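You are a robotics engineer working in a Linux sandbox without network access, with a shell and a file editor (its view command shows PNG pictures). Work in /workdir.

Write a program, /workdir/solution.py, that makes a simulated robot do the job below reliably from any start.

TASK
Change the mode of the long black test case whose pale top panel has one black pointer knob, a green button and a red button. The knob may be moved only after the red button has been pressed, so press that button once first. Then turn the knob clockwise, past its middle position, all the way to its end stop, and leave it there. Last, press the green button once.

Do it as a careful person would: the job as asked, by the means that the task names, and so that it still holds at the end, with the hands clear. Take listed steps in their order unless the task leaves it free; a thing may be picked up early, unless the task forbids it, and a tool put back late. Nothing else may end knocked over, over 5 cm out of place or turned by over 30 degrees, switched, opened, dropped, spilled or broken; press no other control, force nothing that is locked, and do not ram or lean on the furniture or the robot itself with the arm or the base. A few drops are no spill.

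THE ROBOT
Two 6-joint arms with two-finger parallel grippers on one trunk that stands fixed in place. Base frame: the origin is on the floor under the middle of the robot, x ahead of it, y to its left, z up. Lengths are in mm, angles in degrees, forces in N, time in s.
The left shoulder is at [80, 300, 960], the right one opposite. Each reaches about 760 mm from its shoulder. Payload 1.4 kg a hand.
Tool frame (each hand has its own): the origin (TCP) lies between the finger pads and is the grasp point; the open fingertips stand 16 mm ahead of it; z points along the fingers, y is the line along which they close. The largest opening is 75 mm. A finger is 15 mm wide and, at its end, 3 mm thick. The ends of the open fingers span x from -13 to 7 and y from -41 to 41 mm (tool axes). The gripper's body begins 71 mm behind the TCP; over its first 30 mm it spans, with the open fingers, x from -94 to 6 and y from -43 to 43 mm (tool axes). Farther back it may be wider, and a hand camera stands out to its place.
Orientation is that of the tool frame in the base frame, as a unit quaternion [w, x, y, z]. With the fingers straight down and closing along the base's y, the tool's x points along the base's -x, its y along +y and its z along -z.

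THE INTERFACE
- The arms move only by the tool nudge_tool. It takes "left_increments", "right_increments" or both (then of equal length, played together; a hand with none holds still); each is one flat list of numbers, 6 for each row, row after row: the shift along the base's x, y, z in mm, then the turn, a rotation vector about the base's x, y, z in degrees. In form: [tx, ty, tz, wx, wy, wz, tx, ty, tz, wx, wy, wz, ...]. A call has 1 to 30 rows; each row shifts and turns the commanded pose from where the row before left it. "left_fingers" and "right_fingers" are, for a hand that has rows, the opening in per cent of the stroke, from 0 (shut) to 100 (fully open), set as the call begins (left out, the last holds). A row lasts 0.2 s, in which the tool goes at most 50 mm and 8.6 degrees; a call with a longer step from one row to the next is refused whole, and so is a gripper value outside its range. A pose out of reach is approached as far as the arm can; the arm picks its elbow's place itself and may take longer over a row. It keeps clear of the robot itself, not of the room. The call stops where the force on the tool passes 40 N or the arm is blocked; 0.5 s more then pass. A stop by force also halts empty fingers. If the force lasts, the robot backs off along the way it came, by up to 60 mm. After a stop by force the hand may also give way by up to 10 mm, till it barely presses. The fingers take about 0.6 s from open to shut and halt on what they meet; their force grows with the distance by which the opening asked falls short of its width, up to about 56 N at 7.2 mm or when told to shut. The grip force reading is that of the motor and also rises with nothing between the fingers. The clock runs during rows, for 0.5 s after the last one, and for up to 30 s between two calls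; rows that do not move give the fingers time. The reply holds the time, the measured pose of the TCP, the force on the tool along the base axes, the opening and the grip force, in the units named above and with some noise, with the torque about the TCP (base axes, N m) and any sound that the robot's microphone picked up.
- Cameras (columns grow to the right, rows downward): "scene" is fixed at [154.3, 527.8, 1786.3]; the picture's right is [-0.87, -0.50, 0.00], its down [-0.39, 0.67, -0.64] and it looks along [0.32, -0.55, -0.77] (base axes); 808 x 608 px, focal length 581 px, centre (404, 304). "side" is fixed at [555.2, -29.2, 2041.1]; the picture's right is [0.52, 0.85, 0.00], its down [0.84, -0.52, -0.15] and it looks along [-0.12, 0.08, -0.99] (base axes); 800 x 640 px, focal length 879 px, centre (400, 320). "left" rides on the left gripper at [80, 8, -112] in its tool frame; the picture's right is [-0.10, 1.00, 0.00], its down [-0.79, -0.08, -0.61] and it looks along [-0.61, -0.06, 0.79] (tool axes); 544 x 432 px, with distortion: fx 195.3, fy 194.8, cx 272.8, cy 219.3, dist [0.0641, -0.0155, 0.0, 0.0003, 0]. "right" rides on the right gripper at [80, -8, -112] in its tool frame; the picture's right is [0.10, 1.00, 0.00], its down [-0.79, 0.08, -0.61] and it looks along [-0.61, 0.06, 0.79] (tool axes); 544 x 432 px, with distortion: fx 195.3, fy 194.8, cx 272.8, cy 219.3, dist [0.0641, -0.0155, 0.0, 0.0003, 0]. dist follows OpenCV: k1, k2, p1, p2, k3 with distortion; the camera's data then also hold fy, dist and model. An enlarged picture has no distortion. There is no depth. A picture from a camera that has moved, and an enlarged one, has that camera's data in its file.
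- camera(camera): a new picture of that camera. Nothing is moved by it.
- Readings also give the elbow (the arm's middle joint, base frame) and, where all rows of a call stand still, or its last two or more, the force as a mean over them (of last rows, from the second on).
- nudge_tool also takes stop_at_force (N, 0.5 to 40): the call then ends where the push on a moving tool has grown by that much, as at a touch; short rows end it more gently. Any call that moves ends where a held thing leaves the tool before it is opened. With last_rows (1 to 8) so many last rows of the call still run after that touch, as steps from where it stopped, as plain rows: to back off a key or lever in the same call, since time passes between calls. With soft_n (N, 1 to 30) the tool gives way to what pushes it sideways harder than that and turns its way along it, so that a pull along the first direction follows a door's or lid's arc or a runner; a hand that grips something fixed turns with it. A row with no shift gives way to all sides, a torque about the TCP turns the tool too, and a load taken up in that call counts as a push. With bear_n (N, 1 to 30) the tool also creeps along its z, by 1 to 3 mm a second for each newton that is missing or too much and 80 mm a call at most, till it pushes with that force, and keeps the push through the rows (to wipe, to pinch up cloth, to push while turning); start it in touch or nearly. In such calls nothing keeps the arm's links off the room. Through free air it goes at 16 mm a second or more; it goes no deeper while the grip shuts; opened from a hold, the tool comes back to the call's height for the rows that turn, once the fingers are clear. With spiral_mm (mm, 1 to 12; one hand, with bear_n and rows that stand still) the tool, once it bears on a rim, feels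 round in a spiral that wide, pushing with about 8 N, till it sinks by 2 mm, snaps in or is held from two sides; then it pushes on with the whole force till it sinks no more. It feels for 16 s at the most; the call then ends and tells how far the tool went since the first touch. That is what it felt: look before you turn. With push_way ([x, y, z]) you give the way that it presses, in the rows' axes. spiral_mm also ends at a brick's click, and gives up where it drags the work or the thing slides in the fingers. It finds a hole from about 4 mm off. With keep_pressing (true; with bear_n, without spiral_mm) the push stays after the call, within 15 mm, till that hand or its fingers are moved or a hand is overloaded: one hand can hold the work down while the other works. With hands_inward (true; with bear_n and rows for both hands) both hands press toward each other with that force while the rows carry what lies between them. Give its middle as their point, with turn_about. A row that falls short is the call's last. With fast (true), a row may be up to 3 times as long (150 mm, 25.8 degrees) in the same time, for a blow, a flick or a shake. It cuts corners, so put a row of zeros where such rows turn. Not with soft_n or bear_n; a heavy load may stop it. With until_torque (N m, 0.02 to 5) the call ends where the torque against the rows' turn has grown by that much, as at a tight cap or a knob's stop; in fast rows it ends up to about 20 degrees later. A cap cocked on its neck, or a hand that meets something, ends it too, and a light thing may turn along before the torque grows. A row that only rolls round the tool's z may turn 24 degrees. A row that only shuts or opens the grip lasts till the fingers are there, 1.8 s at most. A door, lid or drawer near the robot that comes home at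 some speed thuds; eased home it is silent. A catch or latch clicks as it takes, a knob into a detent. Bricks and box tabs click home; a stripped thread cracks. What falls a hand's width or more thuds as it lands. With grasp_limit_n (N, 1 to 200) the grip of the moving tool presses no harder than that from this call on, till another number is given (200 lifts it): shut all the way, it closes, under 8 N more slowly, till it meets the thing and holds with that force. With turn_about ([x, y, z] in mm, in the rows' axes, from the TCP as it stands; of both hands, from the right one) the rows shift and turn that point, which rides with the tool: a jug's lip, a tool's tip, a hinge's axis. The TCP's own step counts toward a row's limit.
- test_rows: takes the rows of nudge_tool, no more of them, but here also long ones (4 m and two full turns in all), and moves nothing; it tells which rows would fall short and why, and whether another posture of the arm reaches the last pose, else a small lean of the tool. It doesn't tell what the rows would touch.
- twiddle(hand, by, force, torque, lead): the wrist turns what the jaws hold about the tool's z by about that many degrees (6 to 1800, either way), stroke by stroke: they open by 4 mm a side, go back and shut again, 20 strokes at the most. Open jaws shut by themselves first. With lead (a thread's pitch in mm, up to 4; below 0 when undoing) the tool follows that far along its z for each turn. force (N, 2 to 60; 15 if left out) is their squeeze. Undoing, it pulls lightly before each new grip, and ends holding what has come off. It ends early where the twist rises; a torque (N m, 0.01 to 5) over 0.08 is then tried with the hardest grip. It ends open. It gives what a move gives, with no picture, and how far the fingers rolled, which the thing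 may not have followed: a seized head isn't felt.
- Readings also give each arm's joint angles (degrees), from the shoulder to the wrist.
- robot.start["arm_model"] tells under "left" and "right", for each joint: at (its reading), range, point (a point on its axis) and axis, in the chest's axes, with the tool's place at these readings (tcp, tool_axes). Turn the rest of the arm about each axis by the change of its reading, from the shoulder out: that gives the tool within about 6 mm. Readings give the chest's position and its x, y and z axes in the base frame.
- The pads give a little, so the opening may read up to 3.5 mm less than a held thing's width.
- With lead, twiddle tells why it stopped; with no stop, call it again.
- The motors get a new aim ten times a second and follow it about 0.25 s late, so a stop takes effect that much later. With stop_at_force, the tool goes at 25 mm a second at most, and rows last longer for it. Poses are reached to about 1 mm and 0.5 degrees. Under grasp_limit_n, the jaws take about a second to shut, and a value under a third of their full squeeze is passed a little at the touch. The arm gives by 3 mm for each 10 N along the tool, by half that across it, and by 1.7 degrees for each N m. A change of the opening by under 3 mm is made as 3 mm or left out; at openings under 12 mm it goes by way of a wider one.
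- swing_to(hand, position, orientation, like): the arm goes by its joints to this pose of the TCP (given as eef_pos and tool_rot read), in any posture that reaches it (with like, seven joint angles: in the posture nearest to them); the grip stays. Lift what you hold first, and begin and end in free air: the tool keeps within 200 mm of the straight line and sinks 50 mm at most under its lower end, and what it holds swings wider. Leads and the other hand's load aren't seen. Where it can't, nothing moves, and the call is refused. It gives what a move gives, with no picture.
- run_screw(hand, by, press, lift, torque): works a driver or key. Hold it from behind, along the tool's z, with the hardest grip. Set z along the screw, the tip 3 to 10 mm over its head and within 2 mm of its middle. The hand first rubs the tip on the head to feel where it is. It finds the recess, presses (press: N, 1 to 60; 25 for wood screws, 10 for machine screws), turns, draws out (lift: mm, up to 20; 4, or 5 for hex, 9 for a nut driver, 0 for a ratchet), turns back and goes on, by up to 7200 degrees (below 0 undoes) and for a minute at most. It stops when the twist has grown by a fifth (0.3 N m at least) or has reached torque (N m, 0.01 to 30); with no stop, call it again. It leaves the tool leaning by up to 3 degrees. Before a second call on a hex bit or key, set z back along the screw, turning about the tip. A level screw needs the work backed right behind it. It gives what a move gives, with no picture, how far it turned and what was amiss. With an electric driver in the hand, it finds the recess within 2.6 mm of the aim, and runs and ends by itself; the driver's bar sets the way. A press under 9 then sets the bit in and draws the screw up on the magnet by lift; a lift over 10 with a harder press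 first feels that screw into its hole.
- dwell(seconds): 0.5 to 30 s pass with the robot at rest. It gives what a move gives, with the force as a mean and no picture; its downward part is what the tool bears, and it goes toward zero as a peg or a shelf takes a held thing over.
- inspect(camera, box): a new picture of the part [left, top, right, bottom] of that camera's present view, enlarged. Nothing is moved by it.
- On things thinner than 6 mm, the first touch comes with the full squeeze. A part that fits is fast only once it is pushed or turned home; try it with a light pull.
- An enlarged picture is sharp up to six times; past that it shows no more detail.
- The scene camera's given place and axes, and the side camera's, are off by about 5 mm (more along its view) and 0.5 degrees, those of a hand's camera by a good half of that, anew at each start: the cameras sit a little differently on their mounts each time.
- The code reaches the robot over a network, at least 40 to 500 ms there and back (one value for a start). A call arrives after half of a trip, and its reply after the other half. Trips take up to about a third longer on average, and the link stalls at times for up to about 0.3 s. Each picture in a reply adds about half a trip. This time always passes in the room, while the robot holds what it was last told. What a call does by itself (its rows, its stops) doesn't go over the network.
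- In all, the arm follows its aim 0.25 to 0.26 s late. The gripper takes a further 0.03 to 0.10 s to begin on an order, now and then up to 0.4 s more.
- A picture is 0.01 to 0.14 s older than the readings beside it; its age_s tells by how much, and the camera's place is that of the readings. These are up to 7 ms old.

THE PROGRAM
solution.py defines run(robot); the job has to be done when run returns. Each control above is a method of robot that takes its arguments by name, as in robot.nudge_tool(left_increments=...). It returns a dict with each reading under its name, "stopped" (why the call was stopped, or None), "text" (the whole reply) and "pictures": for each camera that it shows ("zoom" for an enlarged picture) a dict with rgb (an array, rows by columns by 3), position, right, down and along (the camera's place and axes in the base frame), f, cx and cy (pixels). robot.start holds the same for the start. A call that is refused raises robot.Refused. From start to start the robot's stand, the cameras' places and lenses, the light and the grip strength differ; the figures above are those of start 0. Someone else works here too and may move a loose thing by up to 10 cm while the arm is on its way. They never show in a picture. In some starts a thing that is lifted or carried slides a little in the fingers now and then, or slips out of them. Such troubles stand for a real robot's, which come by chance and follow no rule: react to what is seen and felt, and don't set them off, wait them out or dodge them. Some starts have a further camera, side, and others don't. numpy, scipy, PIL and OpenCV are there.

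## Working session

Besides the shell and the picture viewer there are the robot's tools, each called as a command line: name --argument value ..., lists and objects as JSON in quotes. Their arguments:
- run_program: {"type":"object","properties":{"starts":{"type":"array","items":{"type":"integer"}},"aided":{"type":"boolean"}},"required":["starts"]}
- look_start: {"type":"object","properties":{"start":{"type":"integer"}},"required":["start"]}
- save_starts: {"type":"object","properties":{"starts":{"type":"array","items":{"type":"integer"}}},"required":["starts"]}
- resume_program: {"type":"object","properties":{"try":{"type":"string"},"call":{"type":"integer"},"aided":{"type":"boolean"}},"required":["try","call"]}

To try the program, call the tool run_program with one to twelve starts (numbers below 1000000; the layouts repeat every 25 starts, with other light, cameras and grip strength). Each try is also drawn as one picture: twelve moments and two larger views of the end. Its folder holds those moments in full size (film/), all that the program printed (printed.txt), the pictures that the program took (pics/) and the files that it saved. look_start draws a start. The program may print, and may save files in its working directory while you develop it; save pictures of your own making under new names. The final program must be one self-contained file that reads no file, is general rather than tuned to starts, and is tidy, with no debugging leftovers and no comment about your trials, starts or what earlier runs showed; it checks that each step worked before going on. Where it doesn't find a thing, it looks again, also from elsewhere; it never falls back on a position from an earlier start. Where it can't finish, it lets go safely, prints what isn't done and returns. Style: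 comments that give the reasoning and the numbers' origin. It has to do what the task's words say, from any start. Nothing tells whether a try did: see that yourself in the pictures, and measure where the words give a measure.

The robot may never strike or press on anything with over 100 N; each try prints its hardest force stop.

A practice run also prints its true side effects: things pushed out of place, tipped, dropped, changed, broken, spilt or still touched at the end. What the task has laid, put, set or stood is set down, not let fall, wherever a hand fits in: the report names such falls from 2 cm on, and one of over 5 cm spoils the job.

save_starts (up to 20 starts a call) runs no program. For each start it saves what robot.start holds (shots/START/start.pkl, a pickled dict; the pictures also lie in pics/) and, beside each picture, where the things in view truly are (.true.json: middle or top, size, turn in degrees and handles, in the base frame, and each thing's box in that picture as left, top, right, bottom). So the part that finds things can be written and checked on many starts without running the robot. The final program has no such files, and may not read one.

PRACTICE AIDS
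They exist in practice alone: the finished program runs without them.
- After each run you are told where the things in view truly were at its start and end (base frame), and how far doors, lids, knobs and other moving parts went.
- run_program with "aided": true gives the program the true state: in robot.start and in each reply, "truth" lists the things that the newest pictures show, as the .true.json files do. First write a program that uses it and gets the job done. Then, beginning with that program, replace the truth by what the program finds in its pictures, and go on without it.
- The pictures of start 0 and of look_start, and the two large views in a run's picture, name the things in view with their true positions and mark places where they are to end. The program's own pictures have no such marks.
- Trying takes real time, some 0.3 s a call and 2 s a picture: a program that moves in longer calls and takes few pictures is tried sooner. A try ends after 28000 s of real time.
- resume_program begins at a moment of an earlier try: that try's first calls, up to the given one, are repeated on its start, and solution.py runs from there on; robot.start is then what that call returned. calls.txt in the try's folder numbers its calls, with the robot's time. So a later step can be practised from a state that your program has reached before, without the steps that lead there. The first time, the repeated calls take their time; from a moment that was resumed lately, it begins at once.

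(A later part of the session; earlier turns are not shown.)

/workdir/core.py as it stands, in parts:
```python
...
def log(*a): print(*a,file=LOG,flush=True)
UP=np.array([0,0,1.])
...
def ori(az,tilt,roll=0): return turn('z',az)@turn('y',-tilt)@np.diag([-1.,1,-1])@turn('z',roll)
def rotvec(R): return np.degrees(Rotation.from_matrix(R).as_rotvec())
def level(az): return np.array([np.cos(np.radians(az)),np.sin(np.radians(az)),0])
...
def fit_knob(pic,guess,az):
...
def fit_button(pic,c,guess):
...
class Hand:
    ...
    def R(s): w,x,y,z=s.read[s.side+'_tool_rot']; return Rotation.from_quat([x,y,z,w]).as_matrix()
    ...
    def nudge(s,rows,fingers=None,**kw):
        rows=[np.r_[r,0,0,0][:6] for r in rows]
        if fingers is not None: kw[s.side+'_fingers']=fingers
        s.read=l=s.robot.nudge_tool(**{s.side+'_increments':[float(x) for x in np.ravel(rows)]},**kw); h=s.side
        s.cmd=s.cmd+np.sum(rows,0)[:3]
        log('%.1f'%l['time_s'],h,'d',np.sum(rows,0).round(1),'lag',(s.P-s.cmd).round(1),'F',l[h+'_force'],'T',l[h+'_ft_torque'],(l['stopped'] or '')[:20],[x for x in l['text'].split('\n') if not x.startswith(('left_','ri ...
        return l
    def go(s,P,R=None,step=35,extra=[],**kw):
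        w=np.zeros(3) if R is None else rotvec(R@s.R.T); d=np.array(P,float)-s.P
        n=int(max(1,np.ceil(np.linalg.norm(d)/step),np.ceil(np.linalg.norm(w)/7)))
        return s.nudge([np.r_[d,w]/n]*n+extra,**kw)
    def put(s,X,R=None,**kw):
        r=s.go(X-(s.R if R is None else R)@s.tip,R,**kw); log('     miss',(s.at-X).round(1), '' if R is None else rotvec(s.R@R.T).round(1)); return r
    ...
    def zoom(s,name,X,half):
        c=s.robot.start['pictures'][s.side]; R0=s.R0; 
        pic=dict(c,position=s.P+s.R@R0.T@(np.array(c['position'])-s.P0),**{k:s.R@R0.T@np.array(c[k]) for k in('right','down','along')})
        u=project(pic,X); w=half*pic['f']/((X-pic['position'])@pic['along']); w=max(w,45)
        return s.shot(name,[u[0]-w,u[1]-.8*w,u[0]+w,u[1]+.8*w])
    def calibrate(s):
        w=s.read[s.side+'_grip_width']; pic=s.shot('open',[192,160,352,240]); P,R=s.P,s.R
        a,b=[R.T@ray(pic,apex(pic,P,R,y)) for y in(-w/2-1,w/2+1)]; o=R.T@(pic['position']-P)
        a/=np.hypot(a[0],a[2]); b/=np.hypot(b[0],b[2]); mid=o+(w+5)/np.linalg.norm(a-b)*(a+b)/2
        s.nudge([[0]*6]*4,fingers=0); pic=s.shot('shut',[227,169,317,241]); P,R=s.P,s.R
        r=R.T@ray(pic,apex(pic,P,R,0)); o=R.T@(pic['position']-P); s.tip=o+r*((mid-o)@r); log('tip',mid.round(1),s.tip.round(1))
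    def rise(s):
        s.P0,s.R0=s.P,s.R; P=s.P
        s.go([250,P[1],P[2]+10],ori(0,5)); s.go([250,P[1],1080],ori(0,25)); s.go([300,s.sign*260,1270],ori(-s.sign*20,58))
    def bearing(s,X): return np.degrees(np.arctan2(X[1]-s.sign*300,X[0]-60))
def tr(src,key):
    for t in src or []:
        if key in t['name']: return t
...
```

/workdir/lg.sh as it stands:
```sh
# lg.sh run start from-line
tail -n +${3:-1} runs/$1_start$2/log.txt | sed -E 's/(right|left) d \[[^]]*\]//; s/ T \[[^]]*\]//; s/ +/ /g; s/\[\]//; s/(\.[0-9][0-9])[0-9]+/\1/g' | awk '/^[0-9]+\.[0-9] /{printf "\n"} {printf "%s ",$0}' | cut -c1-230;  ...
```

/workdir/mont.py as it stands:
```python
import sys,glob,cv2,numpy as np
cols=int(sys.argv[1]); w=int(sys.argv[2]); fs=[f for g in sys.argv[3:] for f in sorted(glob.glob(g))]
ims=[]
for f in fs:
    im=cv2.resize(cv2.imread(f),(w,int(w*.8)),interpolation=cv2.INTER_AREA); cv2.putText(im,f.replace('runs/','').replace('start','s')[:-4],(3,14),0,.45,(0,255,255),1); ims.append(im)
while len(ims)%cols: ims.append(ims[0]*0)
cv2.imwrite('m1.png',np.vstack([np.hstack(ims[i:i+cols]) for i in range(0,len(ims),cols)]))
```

```bash
cd /workdir && for s in 0 1 2; do echo == $s; sh lg.sh 009 $s 21 | tail -n +6; done
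```

```text
== 0
28.6 lag [-1.5 0.6 -2.4] F [-1.0, -0.9, -7.8]  
30.6 lag [-0.2 0.5 -0.6] F [-0.8, -1.0, -4.6]  tip [ 4.6 -5.1 16.5] [ 5.1 -5. 16.8] 
33.7 lag [-1.9 0.3 2.2] F [2.5, 0.2, 4.3]   miss [-1.7 -0.2 2.8] [ 0.2 -0.3 -0.1] 
35.2 lag [-3.3 1.1 1.5] F [-11.5, 1.0, -9.1]   miss [-1.4 0.7 -0.7] [-0.3 0.1 0. ] knob [ 591.6 113.1 1104.8 47.1 0.9 -1.3] 0.06 
36.7 lag [ 1.4 0.4 -4.5] F [7.6, -0.8, 6.0]   miss [ 4.5 -0.7 -6.1] [-0.2 1.1 -0.1] 
37.7 lag [-2.8 1.3 1. ] F [-4.0, 0.9, -2.0]   miss [-4. 1. 5.7]  knob [ 588.1 112.6 1108. 46. 0.8 -1.5] 0.08 
38.9 lag [-3.7 1.4 -0.4] F [-5.6, 1.6, -3.1]   miss [-0.9 0. -1.5]  knob [ 588.2 113.5 1106.8 46.5 0.6 -1.9] 0.08 
40.0 lag [-3.1 1.5 -0.1] F [-9.0, 2.0, -5.1]   miss [0.6 0.2 0.4]  knob [ 587.4 113.6 1106. 46.3 0.6 -1.5] 0.09 
41.1 lag [-3. 1.8 0.8] F [-5.1, 1.2, -2.9]   miss [0.1 0.3 0.9]  knob [ 588.3 114.4 1105. 47. 0.6 -1.8] 0.06 
42.7 lag [-1.4 1.7 3.1] F [-5.6, 2.2, -4.7]   [ 0.4 9.4 20. ] [-0.1 -0.5 -0.2] 0.0 [ 0.4 -0.6 -0.2 47.2] 0.07 
44.2 lag [-4.9 6.1 -0.9] F [-7.4, 3.0, -3.9]   [ 1.4 10. 15.6] [0.4 0.9 0.2] 0.0 [ 0.5 -1.1 -0.4 47.1] 0.07 
45.8 lag [-8.6 10. -3.2] F [-8.9, 4.1, -4.0]   [ 2.1 10. 13. ] [0.9 1.8 0.4] 0.1 [ 0.7 -1.2 -0.4 47.1] 0.07 
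47.4 lag [-12.5 13.6 -3.5] F [-10.8, 4.6, -3.8]   [ 2.5 9.7 12.4] [1.4 2.6 0.6] 0.1 [ 1.2 -1.4 -0.9 47.1] 0.06 
48.9 lag [-15.5 17.3 -5.2] F [-10.9, 6.1, -3.3]   [ 3.9 9.5 10.4] [2.1 3.7 0.9] 0.9 [ 1.4 -2. -1. 46.3] 0.06 
50.4 lag [-18.7 21.5 -8. ] F [-11.6, 7.1, -3.7]   [5. 9.9 7.3] [2.5 4.7 1.4] 2.2 [ 1.6 -2.6 -1. 44.9] 0.07 
52.0 lag [-19.6 25.1 -9.2] F [-9.6, 6.8, -1.6]   [8.6 9.7 5.8] [3.3 5.2 1.7] 11.5 [ 0.9 -3.1 0.6 34.1] 0.11 
53.5 lag [-5. 18.1 -5.4] F [-6.6, 4.7, -2.1] ['heard: click']  [28.3 -1.5 10.5] [2.3 1.9 2.2] 54.0 [ 0.3 -2.5 4.5 -4. ] 0.13 
55.1 lag [-2. 6.3 3.1] F [-3.7, 1.6, -1.6]   [ 35.7 -17.8 19.8] [ 0.6 -0.3 0.8] 54.9 [ 5.1 -1.9 5.1 -7.4] 0.07 
56.6 lag [-1.7 4. 3.9] F [-3.1, 0.0, -0.9]   [ 40.5 -24.3 20.8] [ 0.1 -0.9 0.3] 54.8 [ 6.6 -1.6 6.6 -7.2] 0.06 
57.6 lag [-6.1 8. 3.9] F [-2.2, 0.8, 0.0] ["left hand out of reach, approached as far as the arm can: row 1 (row 1: the arm can't take that pose from this posture; short by 4.0 mm and 0.0 degrees)"]  [ 40.5 -24.3 20.8] [ 0.1 -0.9 
58.7 lag [-9.8 10.8 -0.2] F [-1.3, 0.5, -0.5] ["left hand out of reach, approached as far as the arm can: row 2 (row 2: the arm can't take that pose from this posture; short by 4.0 mm and 0.0 degrees)"]  [ 41.3 -25.4 16.6] [ 0.1 -
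61.1 lag [-10.6 5.9 2.3] F [-5.5, 0.3, -3.5]  51.5 

== 1
30.0 lag [ 0.4 -0.1 -0.6] F [-1.2, -2.3, -5.8]  
32.0 lag [0.3 0. 0. ] F [0.2, -0.4, -1.3]  tip [ 1.3 -1.1 21.1] [ 1.7 -1.4 21.3] 
35.2 lag [-3.6 0. 1.5] F [0.6, -0.1, 4.4]   miss [-3.8 0.1 1.5] [ 0.4 -0. -0. ] 
36.6 lag [-3.5 1.8 -0.6] F [-6.7, -0.4, -5.9]   miss [-0.1 1.6 -2.2] [-0.3 0.5 -0.1] knob [ 549.2 171.4 1104.3 51.6 -2.4 0.2] 0.07 
38.2 lag [ 0.3 -0.7 -2.9] F [3.8, -0.5, 4.1]   miss [ 3.8 -2.5 -2.4] [-0.3 0.5 0.2] 
39.2 lag [-3.8 0.2 -2.3] F [-3.4, -0.2, -3.3]   miss [-4.2 0.8 0.7]  knob [ 547. 173.1 1106.2 50.8 -2.4 -0.1] 0.07 
40.5 lag [-4.2 1.6 -2.4] F [-4.6, 0.6, -3.7]   miss [-0.3 1.4 -0.1]  knob [ 546.8 172. 1105.5 50.9 -2.4 0.1] 0.07 
41.7 lag [-4.5 1. -2. ] F [-4.4, 0.3, -3.2]   miss [-0.4 -0.7 0.4]  knob [ 546.6 171.2 1104.6 51.2 -2.5 -0.1] 0.07 
42.9 lag [-4.3 1.9 -0.5] F [-5.5, 0.6, -4.4]   miss [0.2 1. 1.5]  knob [ 546.4 170.6 1103.9 51.4 -2.5 -0.2] 0.07 
44.6 lag [-4.2 2.6 -0.6] F [-4.0, 1.3, -3.8]   [-0.9 12.1 18. ] [-0. -0.2 -0.2] 0.0 [ 0.3 -0.1 0.1 51.7] 0.08 
46.2 lag [-5.4 6.3 -2. ] F [-6.3, 1.4, -2.6]   [ 2.3 12. 16.3] [0.5 0.3 0.4] 0.0 [ 0.2 -0.8 -0.1 51.5] 0.07 
48.0 lag [-8.8 10.1 -3. ] F [-7.6, 3.1, -2.7]   [ 3.2 12. 15.1] [1.1 1.1 0.7] 1.0 [ 0.6 -1.3 -0.3 50.6] 0.08 
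49.6 lag [-11.7 14.1 -6.1] F [-8.9, 4.4, -3.0]   [ 4.6 12.2 11.6] [1.7 2.1 1.2] 2.7 [ 1. -2. -0.7 49. ] 0.06 
51.3 lag [-12.8 17.5 -9.1] F [-7.1, 4.2, -2.7]   [ 7.9 11.9 8.4] [2.3 2.7 1.7] 14.3 [-0.1 -2. -0.1 36.4] 0.11 
53.0 lag [-5.7 13.4 -7.9] F [-5.3, 4.2, -3.6] ['heard: click']  [19.8 3.7 10. ] [1.9 1.4 1.8] 53.2 [ 0.1 -2.3 -0.9 -0.4] 0.1 
54.6 lag [-3.9 14.1 -5.1] F [-5.2, 2.4, -2.9]   [26.2 0.4 12.9] [1.7 0.8 2. ] 53.5 [-0.2 -2.9 -1.1 -1. ] 0.08 
56.3 lag [-5.7 4.5 -1.9] F [-4.7, 1.0, -3.2]   [ 28.8 -13.8 16.4] [0.8 0.2 0.4] 52.2 [-0.4 -2. -1.8 0.4] 0.09 
57.9 lag [-3.7 4. 0.4] F [-5.3, 1.5, -3.4]   [ 35.4 -18.4 18.9] [ 0.4 -0.3 0.3] 52.2 [-0.7 -2.9 -2.5 0.4] 0.08 
59.6 lag [-2.9 2.6 2.5] F [-4.1, 0.3, -3.2]   [ 40.6 -24. 21.2] [ 0.1 -0.8 -0. ] 52.2 [-0.8 -3.1 -2.6 0.5] 0.07 
61.3 lag [-2. 2.1 3.6] F [-2.8, 1.0, -1.4]   [ 46.1 -28.7 22.4] [-0.2 -1.1 -0.1] 52.2 [-1.3 -3.5 -3. 0.4] 0.06 
62.9 lag [-2.9 2.3 3. ] F [-5.8, 0.9, -3.5]   [ 49.7 -32.4 21.8] [-0.1 -1. -0.1] 52.2 [-1.2 -3.6 -3.3 0.3] 0.07 
65.4 lag [-2.2 0.5 3.6] F [-6.4, -0.8, -5.2]  52.2 

== 2
37.2 lag [ 1.9 -1. -0.5] F [0.6, -3.2, 5.5]  
40.0 lag [ 1.8 -1.2 -0.5] F [0.4, -0.8, -0.2]  tip [ 7.8 0.1 18.3] [ 7.8 -0. 18.3] 
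44.0 lag [-3.1 0.4 1.2] F [1.2, -1.2, 3.5]   miss [-4.9 1.7 1.6] [ 0.7 -0.5 -0.3] 
46.0 lag [-2. 3.6 -3.2] F [-8.0, 0.4, -6.3]   miss [ 1.1 3.2 -4.3] [-0.5 0.4 0.2] knob [ 542.7 116.5 1091. 51.1 -0. 3.9] 0.08 
48.7 lag [ 1.1 1.2 -3.8] F [4.4, 0.5, 3.7]   miss [ 2.9 -2.5 -0.7] [-0.5 0.7 -0. ] 
50.0 lag [-4.1 2.2 -3.7] F [-6.2, 0.5, -5.2]   miss [-5.2 1. 0.1]  knob [ 535.8 119.1 1094.3 46.4 1.1 7.5] 0.12 
52.1 lag [-4.1 1.4 -2.2] F [-4.4, 1.2, -2.5]   miss [ 0.1 -0.8 1.6]  knob [ 540. 117.1 1092.8 49.1 -0.2 4.3] 0.11 
54.6 lag [-5.3 1.6 -0.6] F [-2.5, 1.1, -1.7]   miss [-1.2 0.1 1.6]  knob [ 540.3 116.4 1092.6 49.6 -0. 4.2] 0.09 
56.7 lag [-5.3 1.8 -0.3] F [-4.6, 1.8, -3.0]   miss [0.1 0.3 0.3]  knob [ 540.8 115.6 1092.8 50.2 -0.5 3.3] 0.09 
59.2 lag [-3.6 1.9 1.2] F [-4.6, 1.0, -3.5]   [ 0.2 11.5 17.5] [-0.5 -0.1 -0.2] 0.0 [ 0.8 -0.5 -0.4 52. ] 0.08 
61.7 lag [-4.6 4.4 -0.1] F [-6.7, 1.9, -3.8]   [ 3.6 10.1 16. ] [-0.2 0.4 -0. ] 0.2 [ 0.4 -0.8 -0.4 51.3] 0.09 
64.2 lag [-8. 8.4 -3.5] F [-6.8, 3.0, -3.3]   [ 4.5 10.4 12.2] [0.8 1.5 0.6] 1.7 [-0.1 -1.2 -0.2 49.4] 0.1 
66.7 lag [-11.7 12.4 -8.4] F [-8.2, 5.0, -3.7]   [ 5.1 10.6 7. ] [1.4 2.6 0.8] 4.0 [-1.8 -0.9 0.7 45.8] 0.13 
69.2 lag [-6.5 10.7 -6. ] F [-5.0, 2.0, -2.9] ['heard: click']  [15.1 4.9 9.6] [1.4 1.5 1.1] 53.6 [-4.4 -1.7 3.4 -2.5] 0.19 
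71.7 lag [-3.5 11.4 -3.9] F [-5.3, 3.2, -2.9]   [22.8 1.7 11.8] [1.3 0.9 1.5] 55.3 [-3.9 -2.4 3.5 -0.4] 0.24 
75.0 lag [ 1.9 0.5 -5. ] F [-3.3, -0.2, -5.2]  52.2 
```

```bash
cd /workdir && python reach.py | sed -n 1,35p
```

```text
camera side for roll +90, az 0: [-1.57009246e-16  1.00000000e+00 -1.57009246e-16]
left (600, 128, 1103) tilt/clearance
         -70    -60    -50    -40    -30    -20    -10      0     10     20
 -135  70/-54  58/-29  50/-11  44/ 1      .      .      .      .      .      .
 -120  74/-49  62/-26  52/-5  46/ 7  42/15      .      .      .      .      .
 -105      .  64/-12  56/ 2  50/13  46/21  42/28  40/32  68/-19      .      .
  -90      .  68/ 2  58/19  52/29  48/35  46/38  44/42  44/42  44/42  68/ 2
  -75      .  68/ 2  60/16  54/26  50/32  48/35  46/39  46/39  46/39  50/32
  -60      .  70/-7  62/11  56/25  52/31  50/35  48/38  48/38  50/35  52/31
  -30      .  70/-36  62/-14  58/-3  54/ 7  54/ 7  52/12  54/ 7  56/ 1  58/-3
    0  74/-50  66/-29  60/-12  58/-7  56/-1  54/ 3  54/ 3  56/-1  58/-7  64/-23
   30  68/-30  62/-14  56/ 1  54/ 7  52/12  52/12  54/ 7  56/ 1  60/-9  66/-25
   60  62/11  54/28  50/35  48/38  48/38  50/35  52/31  54/28  60/16  66/ 2
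   75  70/ 0  52/29  48/35  46/39  46/39  46/39  48/35  52/29  58/19  64/ 9
   90      .  72/-3  58/19  44/42  44/42  44/42  46/38  50/32  56/22  62/12
  105      .      .      .  74/-30  40/32  42/28  44/25  48/17  52/ 9  60/-5
  120      .      .      .      .      .      .  40/19  44/11  50/-1  58/-18
  135      .      .      .      .      .      .      .      .  46/-2  54/-20
left (578, 118, 1103) tilt/clearance
         -50    -40    -30    -20    -10      0     10     20     30
 -135  46/-2  40/11      .      .      .      .      .      .      .
 -120  48/ 2  42/15  38/24      .      .      .      .      .      .
 -105  52/ 9  46/21  42/28  40/32  38/36  70/-23      .      .      .
  -90  54/25  48/35  44/42  42/45  40/48  40/48  50/32  70/ 0      .
  -75  56/22  50/32  46/39  44/42  44/42  42/45  44/42  48/35  66/ 6
  -60  58/21  52/31  48/38  46/41  46/41  46/41  48/38  50/35  56/25
  -30  58/-3  54/ 7  52/12  50/18  50/18  50/18  52/12  56/ 1  62/-14
    0  56/-1  54/ 3  52/ 9  52/ 9  52/ 9  54/ 3  56/-1  62/-18  68/-34
   30  52/12  50/18  50/18  50/18  52/12  54/ 7  58/-3  64/-20  72/-41
   60  48/38  46/41  46/41  46/41  48/38  52/31  56/25  64/ 6  72/-12
   75  44/42  44/42  42/45  44/42  46/39  50/32  56/22  62/12  72/-3
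   90  54/25  40/48  40/48  42/45  44/42  48/35  52/29  60/16  70/ 0
  105      .  72/-27  38/36  38/36  42/28  44/25  50/13  58/-1  68/-19
  120      .      .      .      .  38/24  42/15  48/ 2  54/-9  66/-34
  135      .      .      .      .      .  40/11  44/ 1  52/-16  62/-38
```

```bash
cd /workdir && cat > body.py <<'E'
STILL=[[0,0,0]]
def clicks(r): return sum(l.count('click') for l in r['text'].split('\n') if l.startswith('heard'))
def press(h,name,X):
    az=h.bearing(X)+10; R=ori(az,50,-85); fw=level(az)
    h.put(X-120*fw+100*UP,R)
    h.put(X-35*fw+60*UP,R)
    X,e=fit_button(h.zoom(name,X+10*UP,55),name,X); log(name,X.round(1),e)
    off=R@[5.5,0,0]-1*fw
    for z in(40,27,15):
        h.put(X+off+z*UP,R if z>35 else None,step=10)
        X,e=fit_button(h.zoom(name,X,40),name,X); log(name,X.round(1),e)
    a=X+off+2*UP-h.at; b=-45*(UP+.3*fw)
    r=h.nudge([a/3]*3+[b/6]*6+STILL*2)
    h.zoom(name,X,40); log('PRESS',name,clicks(r),(h.at-X-off).round(1),tr(h.truth,'stop' if name=='red' else 'start')['now'])
    r=h.nudge([-b/3]*3+[15*UP-5*fw]*2); log('LIFT',clicks(r))
    h.put(X-120*fw+90*UP)
    h.go([300,-260,1250],ori(20,55))
def stroke(h,K,ang,tail):
    sg=1 if tail else -1
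    az=h.bearing(K)+(18 if tail else -8); R=ori(az,52 if tail else 50,85*sg); fw=level(az)
    h.go([360,240,1240],ori(-20,55,0))
    h.put(K-130*fw+[0,20,120],R)
    h.put(K+[-40,-25*sg,70],R)
    x,e=fit_knob(h.zoom('k',K+20*UP,60),K,[ang]); log('knob',x.round(1),e); K=x[:3]
    way=level(az+(0 if tail else 8))*np.cos(.35)-UP*np.sin(.35)
    for back in((75,55,38,22,0) if tail else (75,55,38,22,4)):
        C=K-9*level(x[3])-9*level(x[3]+90) if tail else K+10*level(x[3])+6.5*level(x[3]+90)
        h.put(C+13*UP-back*way,R if back>70 else None,step=10)
        if 10<back<60: x,e=fit_knob(h.zoom('k',K+12*UP,45),K,[x[3]]); log('knob',x.round(1),e); K=x[:3]
    n=0
    for i in range(12):
        d=level((40 if n else 78) if tail else -42)+.15*UP
        r=h.nudge([3*d]*2+STILL*2); n+=clicks(r) or n>0
        h.zoom('s',K+12*UP,45); log('   ',(h.at-K).round(1),rotvec(h.R@R.T).round(1),tr(h.truth,'dial')['now'])
        if n>(3 if tail else 0): break
    back=h.P-h.cmd; back[2]=0
    h.nudge([back/2+5*UP]*2+[-8*fw+12*UP]*4)
    x,e=fit_knob(h.zoom('e',K+12*UP,45),K,[x[3]-50]); log('END',x.round(1),e,tr(h.truth,'dial')['now'])
    h.put(K-130*fw+[0,20,120])
    return x[:3],x[3]
def run(robot):
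    T=robot.start['truth']; red=np.array(tr(T,'stop')['handles'][0]); green=np.array(tr(T,'start')['handles'][0]); K=np.array(tr(T,'dial')['pivot'])
    r=Hand(robot,'right'); r.rise(); r.calibrate(); press(r,'red',red)
    h=Hand(robot,'left'); h.rise(); h.calibrate()
    K1,a=stroke(h,K,50,False)
    stroke(h,K,a,True)
    h.go([320,260,1250],ori(-20,55,0))
    press(r,'green',green)
E
cat core.py body.py > solution.py
cat > lg2.sh <<'E'
for d in runs/$1_start*; do echo == $d; grep -E '^(PRESS|LIFT|END)|out of reach' $d/log.txt | cut -c1-150; done
E
```

```text
(no output)
```

run_program --starts '[0,1,2]' --aided true

```text
start 0: the program ran to its end; ended at 120 s after 119 calls; force stops 0; side effects: none; picture: runs/010_start0/film.png
truly, at the start (base frame, mm): loop injection set stop button middle [580.0, -80.0, 1097.0], slid to -0.0 (shut 0.0, open 3.0); loop injection set mode dial middle [590.0, 120.0, 1101.0], turned to 0.0 degrees (shut 0.0, open 100.0); loop injection set start button middle [580.0, -20.0, 1097.0], slid to -0.0 (shut 0.0, open 3.0); data card stand middle [400.0, -350.0, 944.0], turned -90.0 degrees; mica test capacitor middle [430.0, -650.0, 901.0], turned -90.0 degrees; mica test capacitor middle [500.0, -650.0, 901.0], turned -90.0 degrees; far console wide bay left door middle [369.0, 279.0, 470.0], turned to 0.0 degrees (shut 0.0, open 105.0)
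truly, at the end (base frame, mm): loop injection set stop button middle [580.0, -80.0, 1097.0], slid to -0.0 (shut 0.0, open 3.0); loop injection set mode dial middle [590.0, 120.0, 1101.0], turned to 52.0 degrees (shut 0.0, open 100.0); loop injection set start button middle [580.0, -20.0, 1097.0], slid to -0.0 (shut 0.0, open 3.0); data card stand middle [400.0, -350.0, 944.0], turned -90.0 degrees
truly, parts that move: loop injection set stop button slides from 0 (shut) to 3 (open) mm: -0 at the start, -0 to 3 on the way, -0 at the end; loop injection set mode dial turns from 0 (shut) to 100 (open) degrees: 0 at the start, 0 to 52.2 on the way, 52 at the end; loop injection set start button slides from 0 (shut) to 3 (open) mm: -0 at the start, -0 to 3 on the way, -0 at the end; far console wide bay left door turns from 0 (shut) to 105 (open) degrees: 0 at the start, 0 to 0 on the way, 0 at the end; loop injection set power switch turns from 0 (shut) to 50 (open) degrees: -0 at the start, -0 to -0 on the way, -0 at the end

start 1: the program ran to its end; ended at 115 s after 105 calls; force stops 0; side effects: none; picture: runs/010_start1/film.png
truly, at the start (base frame, mm): loop injection set stop button middle [530.0, -30.0, 1097.0], slid to -0.0 (shut 0.0, open 3.0); loop injection set mode dial middle [540.0, 170.0, 1101.0], turned to 0.0 degrees (shut 0.0, open 100.0); loop injection set start button middle [530.0, 30.0, 1097.0], slid to -0.0 (shut 0.0, open 3.0); data card stand middle [350.0, -300.0, 944.0], turned -90.0 degrees; mica test capacitor middle [380.0, -600.0, 901.0], turned -90.0 degrees; mica test capacitor middle [450.0, -600.0, 901.0], turned -90.0 degrees; flight case lid middle [600.0, -550.0, 1110.0], turned -180.0 degrees
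truly, at the end (base frame, mm): loop injection set stop button middle [530.0, -30.0, 1097.0], slid to -0.0 (shut 0.0, open 3.0); loop injection set mode dial middle [540.0, 170.0, 1101.0], turned to 57.6 degrees (shut 0.0, open 100.0); loop injection set start button middle [530.0, 30.0, 1097.0], slid to -0.0 (shut 0.0, open 3.0); data card stand middle [350.0, -300.0, 944.0], turned -90.0 degrees; flight case lid middle [600.0, -550.0, 1110.0], turned -180.0 degrees; loop injection set power switch middle [715.0, -310.0, 1104.0], turned to -0.0 degrees (shut 0.0, open 50.0)
truly, parts that move: loop injection set stop button slides from 0 (shut) to 3 (open) mm: -0 at the start, -0 to 2.7 on the way, -0 at the end; loop injection set mode dial turns from 0 (shut) to 100 (open) degrees: 0 at the start, 0 to 57.7 on the way, 57.6 at the end; loop injection set start button slides from 0 (shut) to 3 (open) mm: -0 at the start, -0 to 3 on the way, -0 at the end; loop injection set power switch turns from 0 (shut) to 50 (open) degrees: -0 at the start, -0 to -0 on the way, -0 at the end

start 2: the program ran to its end; ended at 155 s after 103 calls; force stops 0; side effects: none; picture: runs/010_start2/film.png
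truly, at the start (base frame, mm): loop injection set stop button middle [530.0, -80.0, 1097.0], slid to -0.0 (shut 0.0, open 3.0); loop injection set mode dial middle [540.0, 120.0, 1101.0], turned to 0.0 degrees (shut 0.0, open 100.0); loop injection set start button middle [530.0, -20.0, 1097.0], slid to -0.0 (shut 0.0, open 3.0); data card stand middle [350.0, -350.0, 944.0], turned -90.0 degrees; mica test capacitor middle [380.0, -650.0, 901.0], turned -90.0 degrees; flight case lid middle [600.0, -600.0, 1110.0], turned -180.0 degrees
truly, at the end (base frame, mm): loop injection set stop button middle [530.0, -80.0, 1097.0], slid to -0.0 (shut 0.0, open 3.0); loop injection set mode dial middle [540.0, 120.0, 1101.0], turned to 70.9 degrees (shut 0.0, open 100.0); loop injection set start button middle [530.0, -20.0, 1097.0], slid to -0.0 (shut 0.0, open 3.0); data card stand middle [350.0, -350.0, 944.0], turned -90.0 degrees
truly, parts that move: loop injection set stop button slides from 0 (shut) to 3 (open) mm: -0 at the start, -0 to 3 on the way, -0 at the end; loop injection set mode dial turns from 0 (shut) to 100 (open) degrees: 0 at the start, 0 to 71.1 on the way, 70.9 at the end; loop injection set start button slides from 0 (shut) to 3 (open) mm: -0 at the start, -0 to 2.6 on the way, -0 at the end
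```

```bash
cd /workdir && sh lg2.sh 010; for s in 0 1 2; do echo == $s; sh lg.sh 010 $s | awk '/END/{n++} n==1&&k++>3{print} n==2&&!m++{print}'; done
```

```text
== runs/010_start0
PRESS red 1 [-3.2 -1.4 -0.7] 3.0
LIFT 0
56.4 left d [ 4.5 -4.   0.9  0.   0.   0. ] lag [-5.6  3.5  3.8] F [-3.7, 0.5, -1.2] T [0.01, -0.03, -0.05]  ["left hand out of reach, approached as f
57.5 left d [ 4.5 -4.   0.9  0.   0.   0. ] lag [-9.3  5.6  1.6] F [-2.3, 1.4, -1.1] T [-0.02, -0.04, -0.03]  ["left hand out of reach, approached as 
58.5 left d [ 4.5 -4.   0.9  0.   0.   0. ] lag [-14.    8.4   0.4] F [-2.2, 1.0, -0.4] T [0.0, -0.03, -0.04]  ["left hand out of reach, approached as
59.6 left d [ 4.5 -4.   0.9  0.   0.   0. ] lag [-17.7  10.6  -2.4] F [-2.8, 1.3, -0.7] T [-0.02, -0.04, -0.06]  ["left hand out of reach, approached 
61.5 left d [-46.2  25.   58.    0.    0.    0. ] lag [-15.6   6.9  -8.7] F [-2.7, 0.1, -0.3] T [0.0, -0.05, 0.02]  ["left hand out of reach, approach
END [ 597.3  114.4 1113.    22.7   -0.5   -1.8] 0.09035887129313168 24.4
END [ 590.2  109.1 1101.3   -4.6   -0.2   -0.7] 0.08395244872910311 52.2
107.1 right d [30.5 27.5 -3.6 -0.1 -0.  -0.2] lag [-12.7  -9.9  10.1] F [-1.3, -1.5, 0.0] T [0.02, -0.04, 0.07]  ["right hand out of reach, approached
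108.5 right d [ 21.6   4.  -15.6   0.    0.    0. ] lag [-23.9 -12.6   7.4] F [0.0, -0.7, 0.5] T [-0.07, 0.14, -0.02]  ["right hand out of reach, appr
PRESS green 3 [ 6.1  2.7 -5.6] 3.0
LIFT 0
== runs/010_start1
PRESS red 1 [-2.9 -1.6 -0.8] 2.7
LIFT 0
END [ 549.6  171.1 1103.7    2.3   -2.5    0.6] 0.08910280729628757 51.3
END [ 542.1  160.3 1098.4  -23.3  -16.8   -3.4] 0.2432578719799928 57.7
PRESS green 1 [-2.6 -1.  -0.4] 3.0
LIFT 0
== runs/010_start2
PRESS red 1 [-1.1 -1.1 -1.4] 3.0
LIFT 0
END [ 541.7  117.2 1091.8   -0.7   -1.1    3.2] 0.11584652304455755 52.1
END [ 541.2  123.1 1091.7  -19.    -1.     0. ] 0.10048635803872064 71.1
PRESS green 1 [-1.3 -0.1 -1.1] 2.6
LIFT 0
== 0
70.7 lag [-14. 5.5 -17. ] F [-1.1, 0.0, -3.4]   miss [ 0.6 -2.7 -3.1] [ 0.6 -0.2 -0.3] knob [ 591.1 112.2 1100.8 23.9 -1. -0.6] 0.08 
72.2 lag [-12.2 5.9 -17.3] F [8.1, -6.9, 7.0]   miss [ 1.7 0.5 -0.4] [ 0.4 0.5 -0.2] 
73.2 lag [-17.9 8.9 -12.5] F [-5.6, 3.1, -4.7]   miss [-5.7 3. 4.9]  knob [ 587.2 113.3 1097.3 23.3 -1.3 -0.6] 0.06 
74.6 lag [-17.6 8. -12.8] F [-7.5, 6.8, -6.3]   miss [ 0.3 -0.9 -0.4]  knob [ 586.7 114.2 1097.3 23.1 -1.3 -0.8] 0.05 
75.7 lag [-17.5 8.9 -13. ] F [-9.4, 7.4, -6.3]   miss [ 0.1 0.9 -0.2]  knob [ 586.6 114.6 1097.2 23. -1.5 -1.1] 0.05 
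77.1 lag [-15.7 6. -9.8] F [-7.1, 5.0, -5.1]   miss [ 2. -3. 3.3]  
78.5 lag [-14.8 4.2 -12.5] F [1.4, -2.0, 2.2]   [ -0.6 -10.7 14.4] [-0.1 -0.4 0.1] 24.4 
80.0 lag [-13.3 -1.2 -16.4] F [4.5, -4.5, 2.7]   [ 2.1 -10.3 11.4] [-0.2 -0.2 -0.5] 24.3 
81.4 lag [-14. -6.7 -17.4] F [5.0, -4.9, 4.0]   [ 2.6 -10.2 11.2] [-0.7 -0. -1.2] 24.3 
82.9 lag [-15. -12. -18.5] F [3.5, -5.4, 3.9]   [ 2.9 -10. 11. ] [-1.3 -0. -2. ] 24.2 
84.4 lag [-15.1 -17.5 -19.5] F [3.7, -7.5, 2.7]   [ 4. -9.9 10.8] [-1.8 0.2 -3. ] 24.2 
85.8 lag [-15.6 -23.4 -20.3] F [3.8, -8.5, 3.8]   [ 4.9 -10.1 10.9] [-2.3 0.3 -3.9] 24.2 
87.3 lag [-16.6 -28.7 -21.2] F [-1.3, -6.5, 0.3]   [ 5.1 -9.9 10.8] [-2.7 0.5 -4.8] 24.2 
88.8 lag [-17.7 -34. -22.1] F [1.4, -9.0, 2.1]   [ 5.2 -9.6 10.8] [-3.4 0.7 -5.5] 24.2 
90.3 lag [-18.4 -39.5 -22.9] F [1.8, -9.3, 2.8]   [ 5.7 -9.5 10.8] [-4.1 0.9 -6.3] 24.2 
91.8 lag [-19.7 -45. -23.5] F [2.6, -10.9, 3.5]   [ 5.7 -9.4 11. ] [-4.5 1.2 -7.3] 24.2 
93.2 lag [-20.9 -50.6 -24.1] F [3.2, -11.2, 3.7]   [ 5.7 -9.5 11.3] [-5.2 1.3 -8.2] 24.3 
94.7 lag [-22.3 -56.1 -24.9] F [2.2, -13.7, 3.0]   [ 5.5 -9.3 11.3] [-5.6 1.5 -9.1] 24.3 
96.7 lag [-15.8 7.1 -14. ] F [-4.2, 3.1, -2.6] ['heard: click'] END [ 590.2 109.1 1101.3 -4.6 -0.2 -0.7] 0.08 52.2 
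== 1
62.8 lag [-3. 3.1 -0.4] F [-6.5, 4.3, -6.4]   miss [-0.8 0.3 -2.1] [ 0.7 -0.2 -0. ] knob [ 540.7 163.9 1095.1 2.1 -3.9 -1.3] 0.09 
64.6 lag [ 1. 2.2 -4. ] F [3.8, -2.5, 3.9]   miss [ 3.8 -0.9 -3.7] [ 0.6 0.7 -0.5] 
65.7 lag [-4.3 3.1 -0.9] F [-3.1, 1.8, -1.0]   miss [-5.1 1. 3.2]  knob [ 539.4 167.6 1097.6 1.9 -4.3 -2. ] 0.07 
67.2 lag [-4.3 3.3 -1.3] F [-3.7, 2.0, -2.6]   miss [-0.1 0.2 -0.4]  knob [ 538.8 167.1 1097.6 1.4 -4.2 -1.8] 0.08 
68.4 lag [-4.2 3.3 -1.6] F [-4.5, 1.8, -2.7]   miss [ 0. 0. -0.3]  knob [ 538.5 167. 1096.6 1.5 -4.1 -2. ] 0.08 
69.9 lag [-4. 3.5 -0.3] F [-4.7, 1.5, -1.4]   miss [0.3 0.2 1.3]  
71.3 lag [-2.6 0.3 -1.1] F [-2.1, -0.7, 0.1]   [-5.9 -6.4 14.4] [0. 0.2 0. ] 51.3 
72.9 lag [-0.7 -4.8 -1.8] F [2.8, -2.7, 2.4]   [-2.6 -6.1 14.6] [-0.6 0.1 -0.7] 51.3 
74.5 lag [ 0.2 -10. -3.9] F [2.5, -3.5, 3.0]   [-0.5 -5.7 13.3] [-0.9 0.4 -1.5] 51.2 
76.1 lag [ 0.6 -15.2 -5.5] F [3.0, -4.9, 1.7]   [ 1.1 -5.4 12.5] [-1.6 0.5 -2.3] 51.2 
77.7 lag [ -0.4 -20.2 -6.4] F [2.6, -6.7, 2.4]   [ 1.3 -4.9 12.5] [-1.9 0.6 -3.1] 51.2 
79.2 lag [ -1.4 -25.6 -7.2] F [1.1, -6.8, 2.7]   [ 1.5 -4.8 12.5] [-2.5 1. -3.9] 51.2 
80.8 lag [ -2.5 -30.9 -7.9] F [0.5, -8.6, 2.7]   [ 1.6 -4.5 12.6] [-2.9 1.2 -4.8] 51.9 
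82.3 lag [ -3.9 -36. -8.5] F [0.3, -8.8, 2.0]   [ 1.4 -4.2 12.9] [-3.6 1.4 -5.8] 53.0 
83.9 lag [ -5.1 -41.1 -9.3] F [-0.7, -9.5, 3.6]   [ 1.4 -3.8 12.9] [-4.1 1.7 -6.6] 53.8 
85.5 lag [ -5.9 -46.4 -10.3] F [-2.7, -9.8, 2.7]   [ 1.7 -3.5 12.7] [-4.7 2. -7.4] 54.7 
87.3 lag [ -7.5 -51.3 -11.1] F [-1.7, -11.5, 2.0]   [ 1.3 -3. 12.8] [-5.1 2.2 -8.5] 57.0 
88.9 lag [ -8.3 -56.4 -11.8] F [-3.6, -11.6, 2.6]   [ 1.6 -2.6 12.9] [-5.8 2.5 -9.3] 57.6 
90.9 lag [ 1.7 -0.2 -6.8] F [-1.0, 2.2, -4.7]  END [ 542.1 160.3 1098.4 -23.3 -16.8 -3.4] 0.24 57.7 
== 2
82.2 lag [-6.3 0.2 -2.4] F [-5.9, 4.5, -5.5]   miss [-3.1 -0.6 -2.1] [0.5 0.5 0.1] knob [ 541. 125.6 1090.1 0.5 -1.3 0.5] 0.09 
85.1 lag [-0.3 -1.8 -4.8] F [3.2, -3.3, 3.0]   miss [ 5.9 -1.9 -2.4] [0.4 0.1 0. ] 
86.4 lag [-4.5 1.2 0.8] F [-3.8, 0.9, -0.4]   miss [-4. 2.9 5.7]  knob [ 541.1 127.5 1092.5 0. -1.5 -0.6] 0.07 
88.8 lag [-4.5 0.3 -1.5] F [-5.3, 3.0, -4.4]   miss [-0.1 -0.9 -2.3]  knob [ 540.6 127. 1092.2 0. -1.6 -0.6] 0.08 
90.9 lag [-4.3 0.1 -1.3] F [-5.5, 3.1, -3.8]   miss [ 0.3 -0.2 0.2]  knob [ 540.1 126.4 1091.7 -0. -1.6 -0.6] 0.07 
93.2 lag [-5.7 -0.2 -1.6] F [-4.5, 2.4, -3.5]   miss [-1.4 -0.2 -0.4]  
94.9 lag [-4.2 -4.4 -2.4] F [0.5, -2.7, 2.0]   [-7.6 -7.8 12.7] [-0.2 -0.2 -0.4] 52.1 
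97.4 lag [ -2.8 -10. -3.7] F [1.9, -4.8, 3.6]   [-4.9 -7.8 12.2] [-0.6 -0.2 -1.1] 52.1 
99.8 lag [ -3.8 -15.5 -4.6] F [2.3, -5.6, 2.8]   [-4.6 -7.7 12.1] [-1.1 -0. -1.7] 52.1 
102.2 lag [ -4.8 -20.5 -5.5] F [1.5, -7.2, 2.3]   [-4.3 -7.1 12. ] [-1.7 0.3 -2.7] 52.3 
104.6 lag [ -6. -25.4 -6.5] F [1.3, -6.9, 3.1]   [-4.2 -6.6 11.8] [-2.1 0.4 -3.7] 54.9 
107.1 lag [ -7.5 -29.1 -7.1] F [0.9, -8.0, 3.0]   [-4.4 -4.7 12. ] [-2.6 0.8 -4.4] 61.9 
109.5 lag [ -7.8 -34.2 -8.3] F [-1.0, -7.4, 2.6]   [-3.5 -4.2 11.6] [-3. 1. -5.2] 63.2 
111.9 lag [ -9.3 -39. -9. ] F [0.0, -9.6, 3.0]   [-3.6 -3.6 11.6] [-3.6 1.3 -6.3] 65.0 
114.3 lag [-10.2 -44.1 -10.2] F [-1.6, -9.1, 2.2]   [-3.3 -3.1 11.3] [-4.2 1.4 -7.2] 66.6 
116.8 lag [-11.5 -49.3 -10.9] F [-2.0, -10.1, 1.6]   [-3.3 -2.8 11.3] [-4.9 1.7 -8. ] 68.2 
119.2 lag [-12.4 -54.2 -11.9] F [-1.0, -9.9, 3.1]   [-3. -2.2 11.1] [-5.3 2. -8.9] 69.8 
121.6 lag [-13.7 -59.4 -12.9] F [-3.6, -11.4, 2.4]   [-3. -1.8 10.9] [-5.6 2.2 -9.7] 71.1 
124.5 lag [ 1.4 -2.8 -10.9] F [0.5, 1.3, -1.6]  END [ 541.2 123.1 1091.7 -19. -1. 0. ] 0.10 71.1 
```

```bash
cd /workdir && sh lg.sh 010 0 | awk '/knob/{k++} k>=4{print} /END/{exit}' | cut -c1-150; ls runs/010_start0/l*.png | xargs -n1 basename | tr '\n' ' '; python mont.py 5 320 'runs/010_start0/l0[7-9]_*.png' 'runs/010_start0/l1[0-6]_*.png' 'runs/010_start2/l1[3-9]_*.png' 'runs/010_start2/l2[0-7]_*.png'
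```

```text
42.4 lag [-5.2 1.6 0.5] F [-4.1, 2.0, -3.0]   miss [-0.7 0.5 -0.5]  knob [ 587.3 113.5 1106.2 46.3 0.7 -1.5] 0.08 
43.6 lag [-2.6 1.4 3.1] F [-8.8, 2.1, -5.4]   miss [ 2.6 -0.3 2.7]  
44.9 lag [-4.9 5.4 0.3] F [-9.1, 2.9, -4.5]   [ 3.5 12.8 15. ] [0.1 0.1 0.4] 0.1 
46.4 lag [-8.6 9. -2.6] F [-8.1, 3.7, -4.3]   [ 4.2 12.5 12.6] [0.7 1.2 0.6] 0.1 
47.9 lag [-12.5 12.6 -3.5] F [-10.3, 4.8, -4.4]   [ 4.6 12.2 12.3] [1.1 2.3 0.8] 0.4 
49.4 lag [-16.6 16.4 -4.5] F [-12.0, 5.6, -3.1]   [ 4.9 12. 12. ] [1.5 3. 0.9] 1.0 
50.9 lag [-19.6 19.9 -6.8] F [-12.5, 6.6, -2.1]   [ 6.2 11.6 10.2] [2.4 4. 1.3] 2.2 
52.3 lag [-6.9 19.1 -4.8] F [-7.2, 4.7, -3.1]   [23.9 7. 13.6] [2.2 1.8 2.2] 23.8 
53.8 lag [-4.2 2.5 1.2] F [-9.9, 1.9, -5.6]   [ 31. -14.2 21.3] [ 0.3 -0.2 0.3] 24.5 
55.3 lag [-1.7 2.7 4.6] F [-4.5, 0.5, -1.7]   [ 38. -18.1 25.9] [-0.1 -1.2 0.3] 24.5 
56.4 lag [-5.6 3.5 3.8] F [-3.7, 0.5, -1.2] ["left hand out of reach, approached as far as the arm can: row 2 (row 2: the arm can't take that pose fro
57.5 lag [-9.3 5.6 1.6] F [-2.3, 1.4, -1.1] ["left hand out of reach, approached as far as the arm can: row 2 (row 2: the arm can't take that pose fro
58.5 lag [-14. 8.4 0.4] F [-2.2, 1.0, -0.4] ["left hand out of reach, approached as far as the arm can: row 2 (row 2: the arm can't take that pose fro
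59.6 lag [-17.7 10.6 -2.4] F [-2.8, 1.3, -0.7] ["left hand out of reach, approached as far as the arm can: row 2 (row 2: the arm can't take that pose 
61.5 lag [-15.6 6.9 -8.7] F [-2.7, 0.1, -0.3] ["left hand out of reach, approached as far as the arm can: row 6 (row 6: the arm can't take that pose f
l01_open.png l02_shut.png l03_k.png l04_k.png l05_k.png l06_k.png l07_s.png l08_s.png l09_s.png l10_s.png l11_s.png l12_s.png l13_s.png l14_s.png l15_s.png l16_s.png l17_s.png l18_s.png l19_e.png l20_k.png l21_k.png l22_k.png l23_k.png l24_s.png l25_s.png l26_s.png l27_s.png l28_s.png l29_s.png l30_s.png l31_s.png l32_s.png l33_s.png l34_s.png l35_s.png l36_e.png 
```

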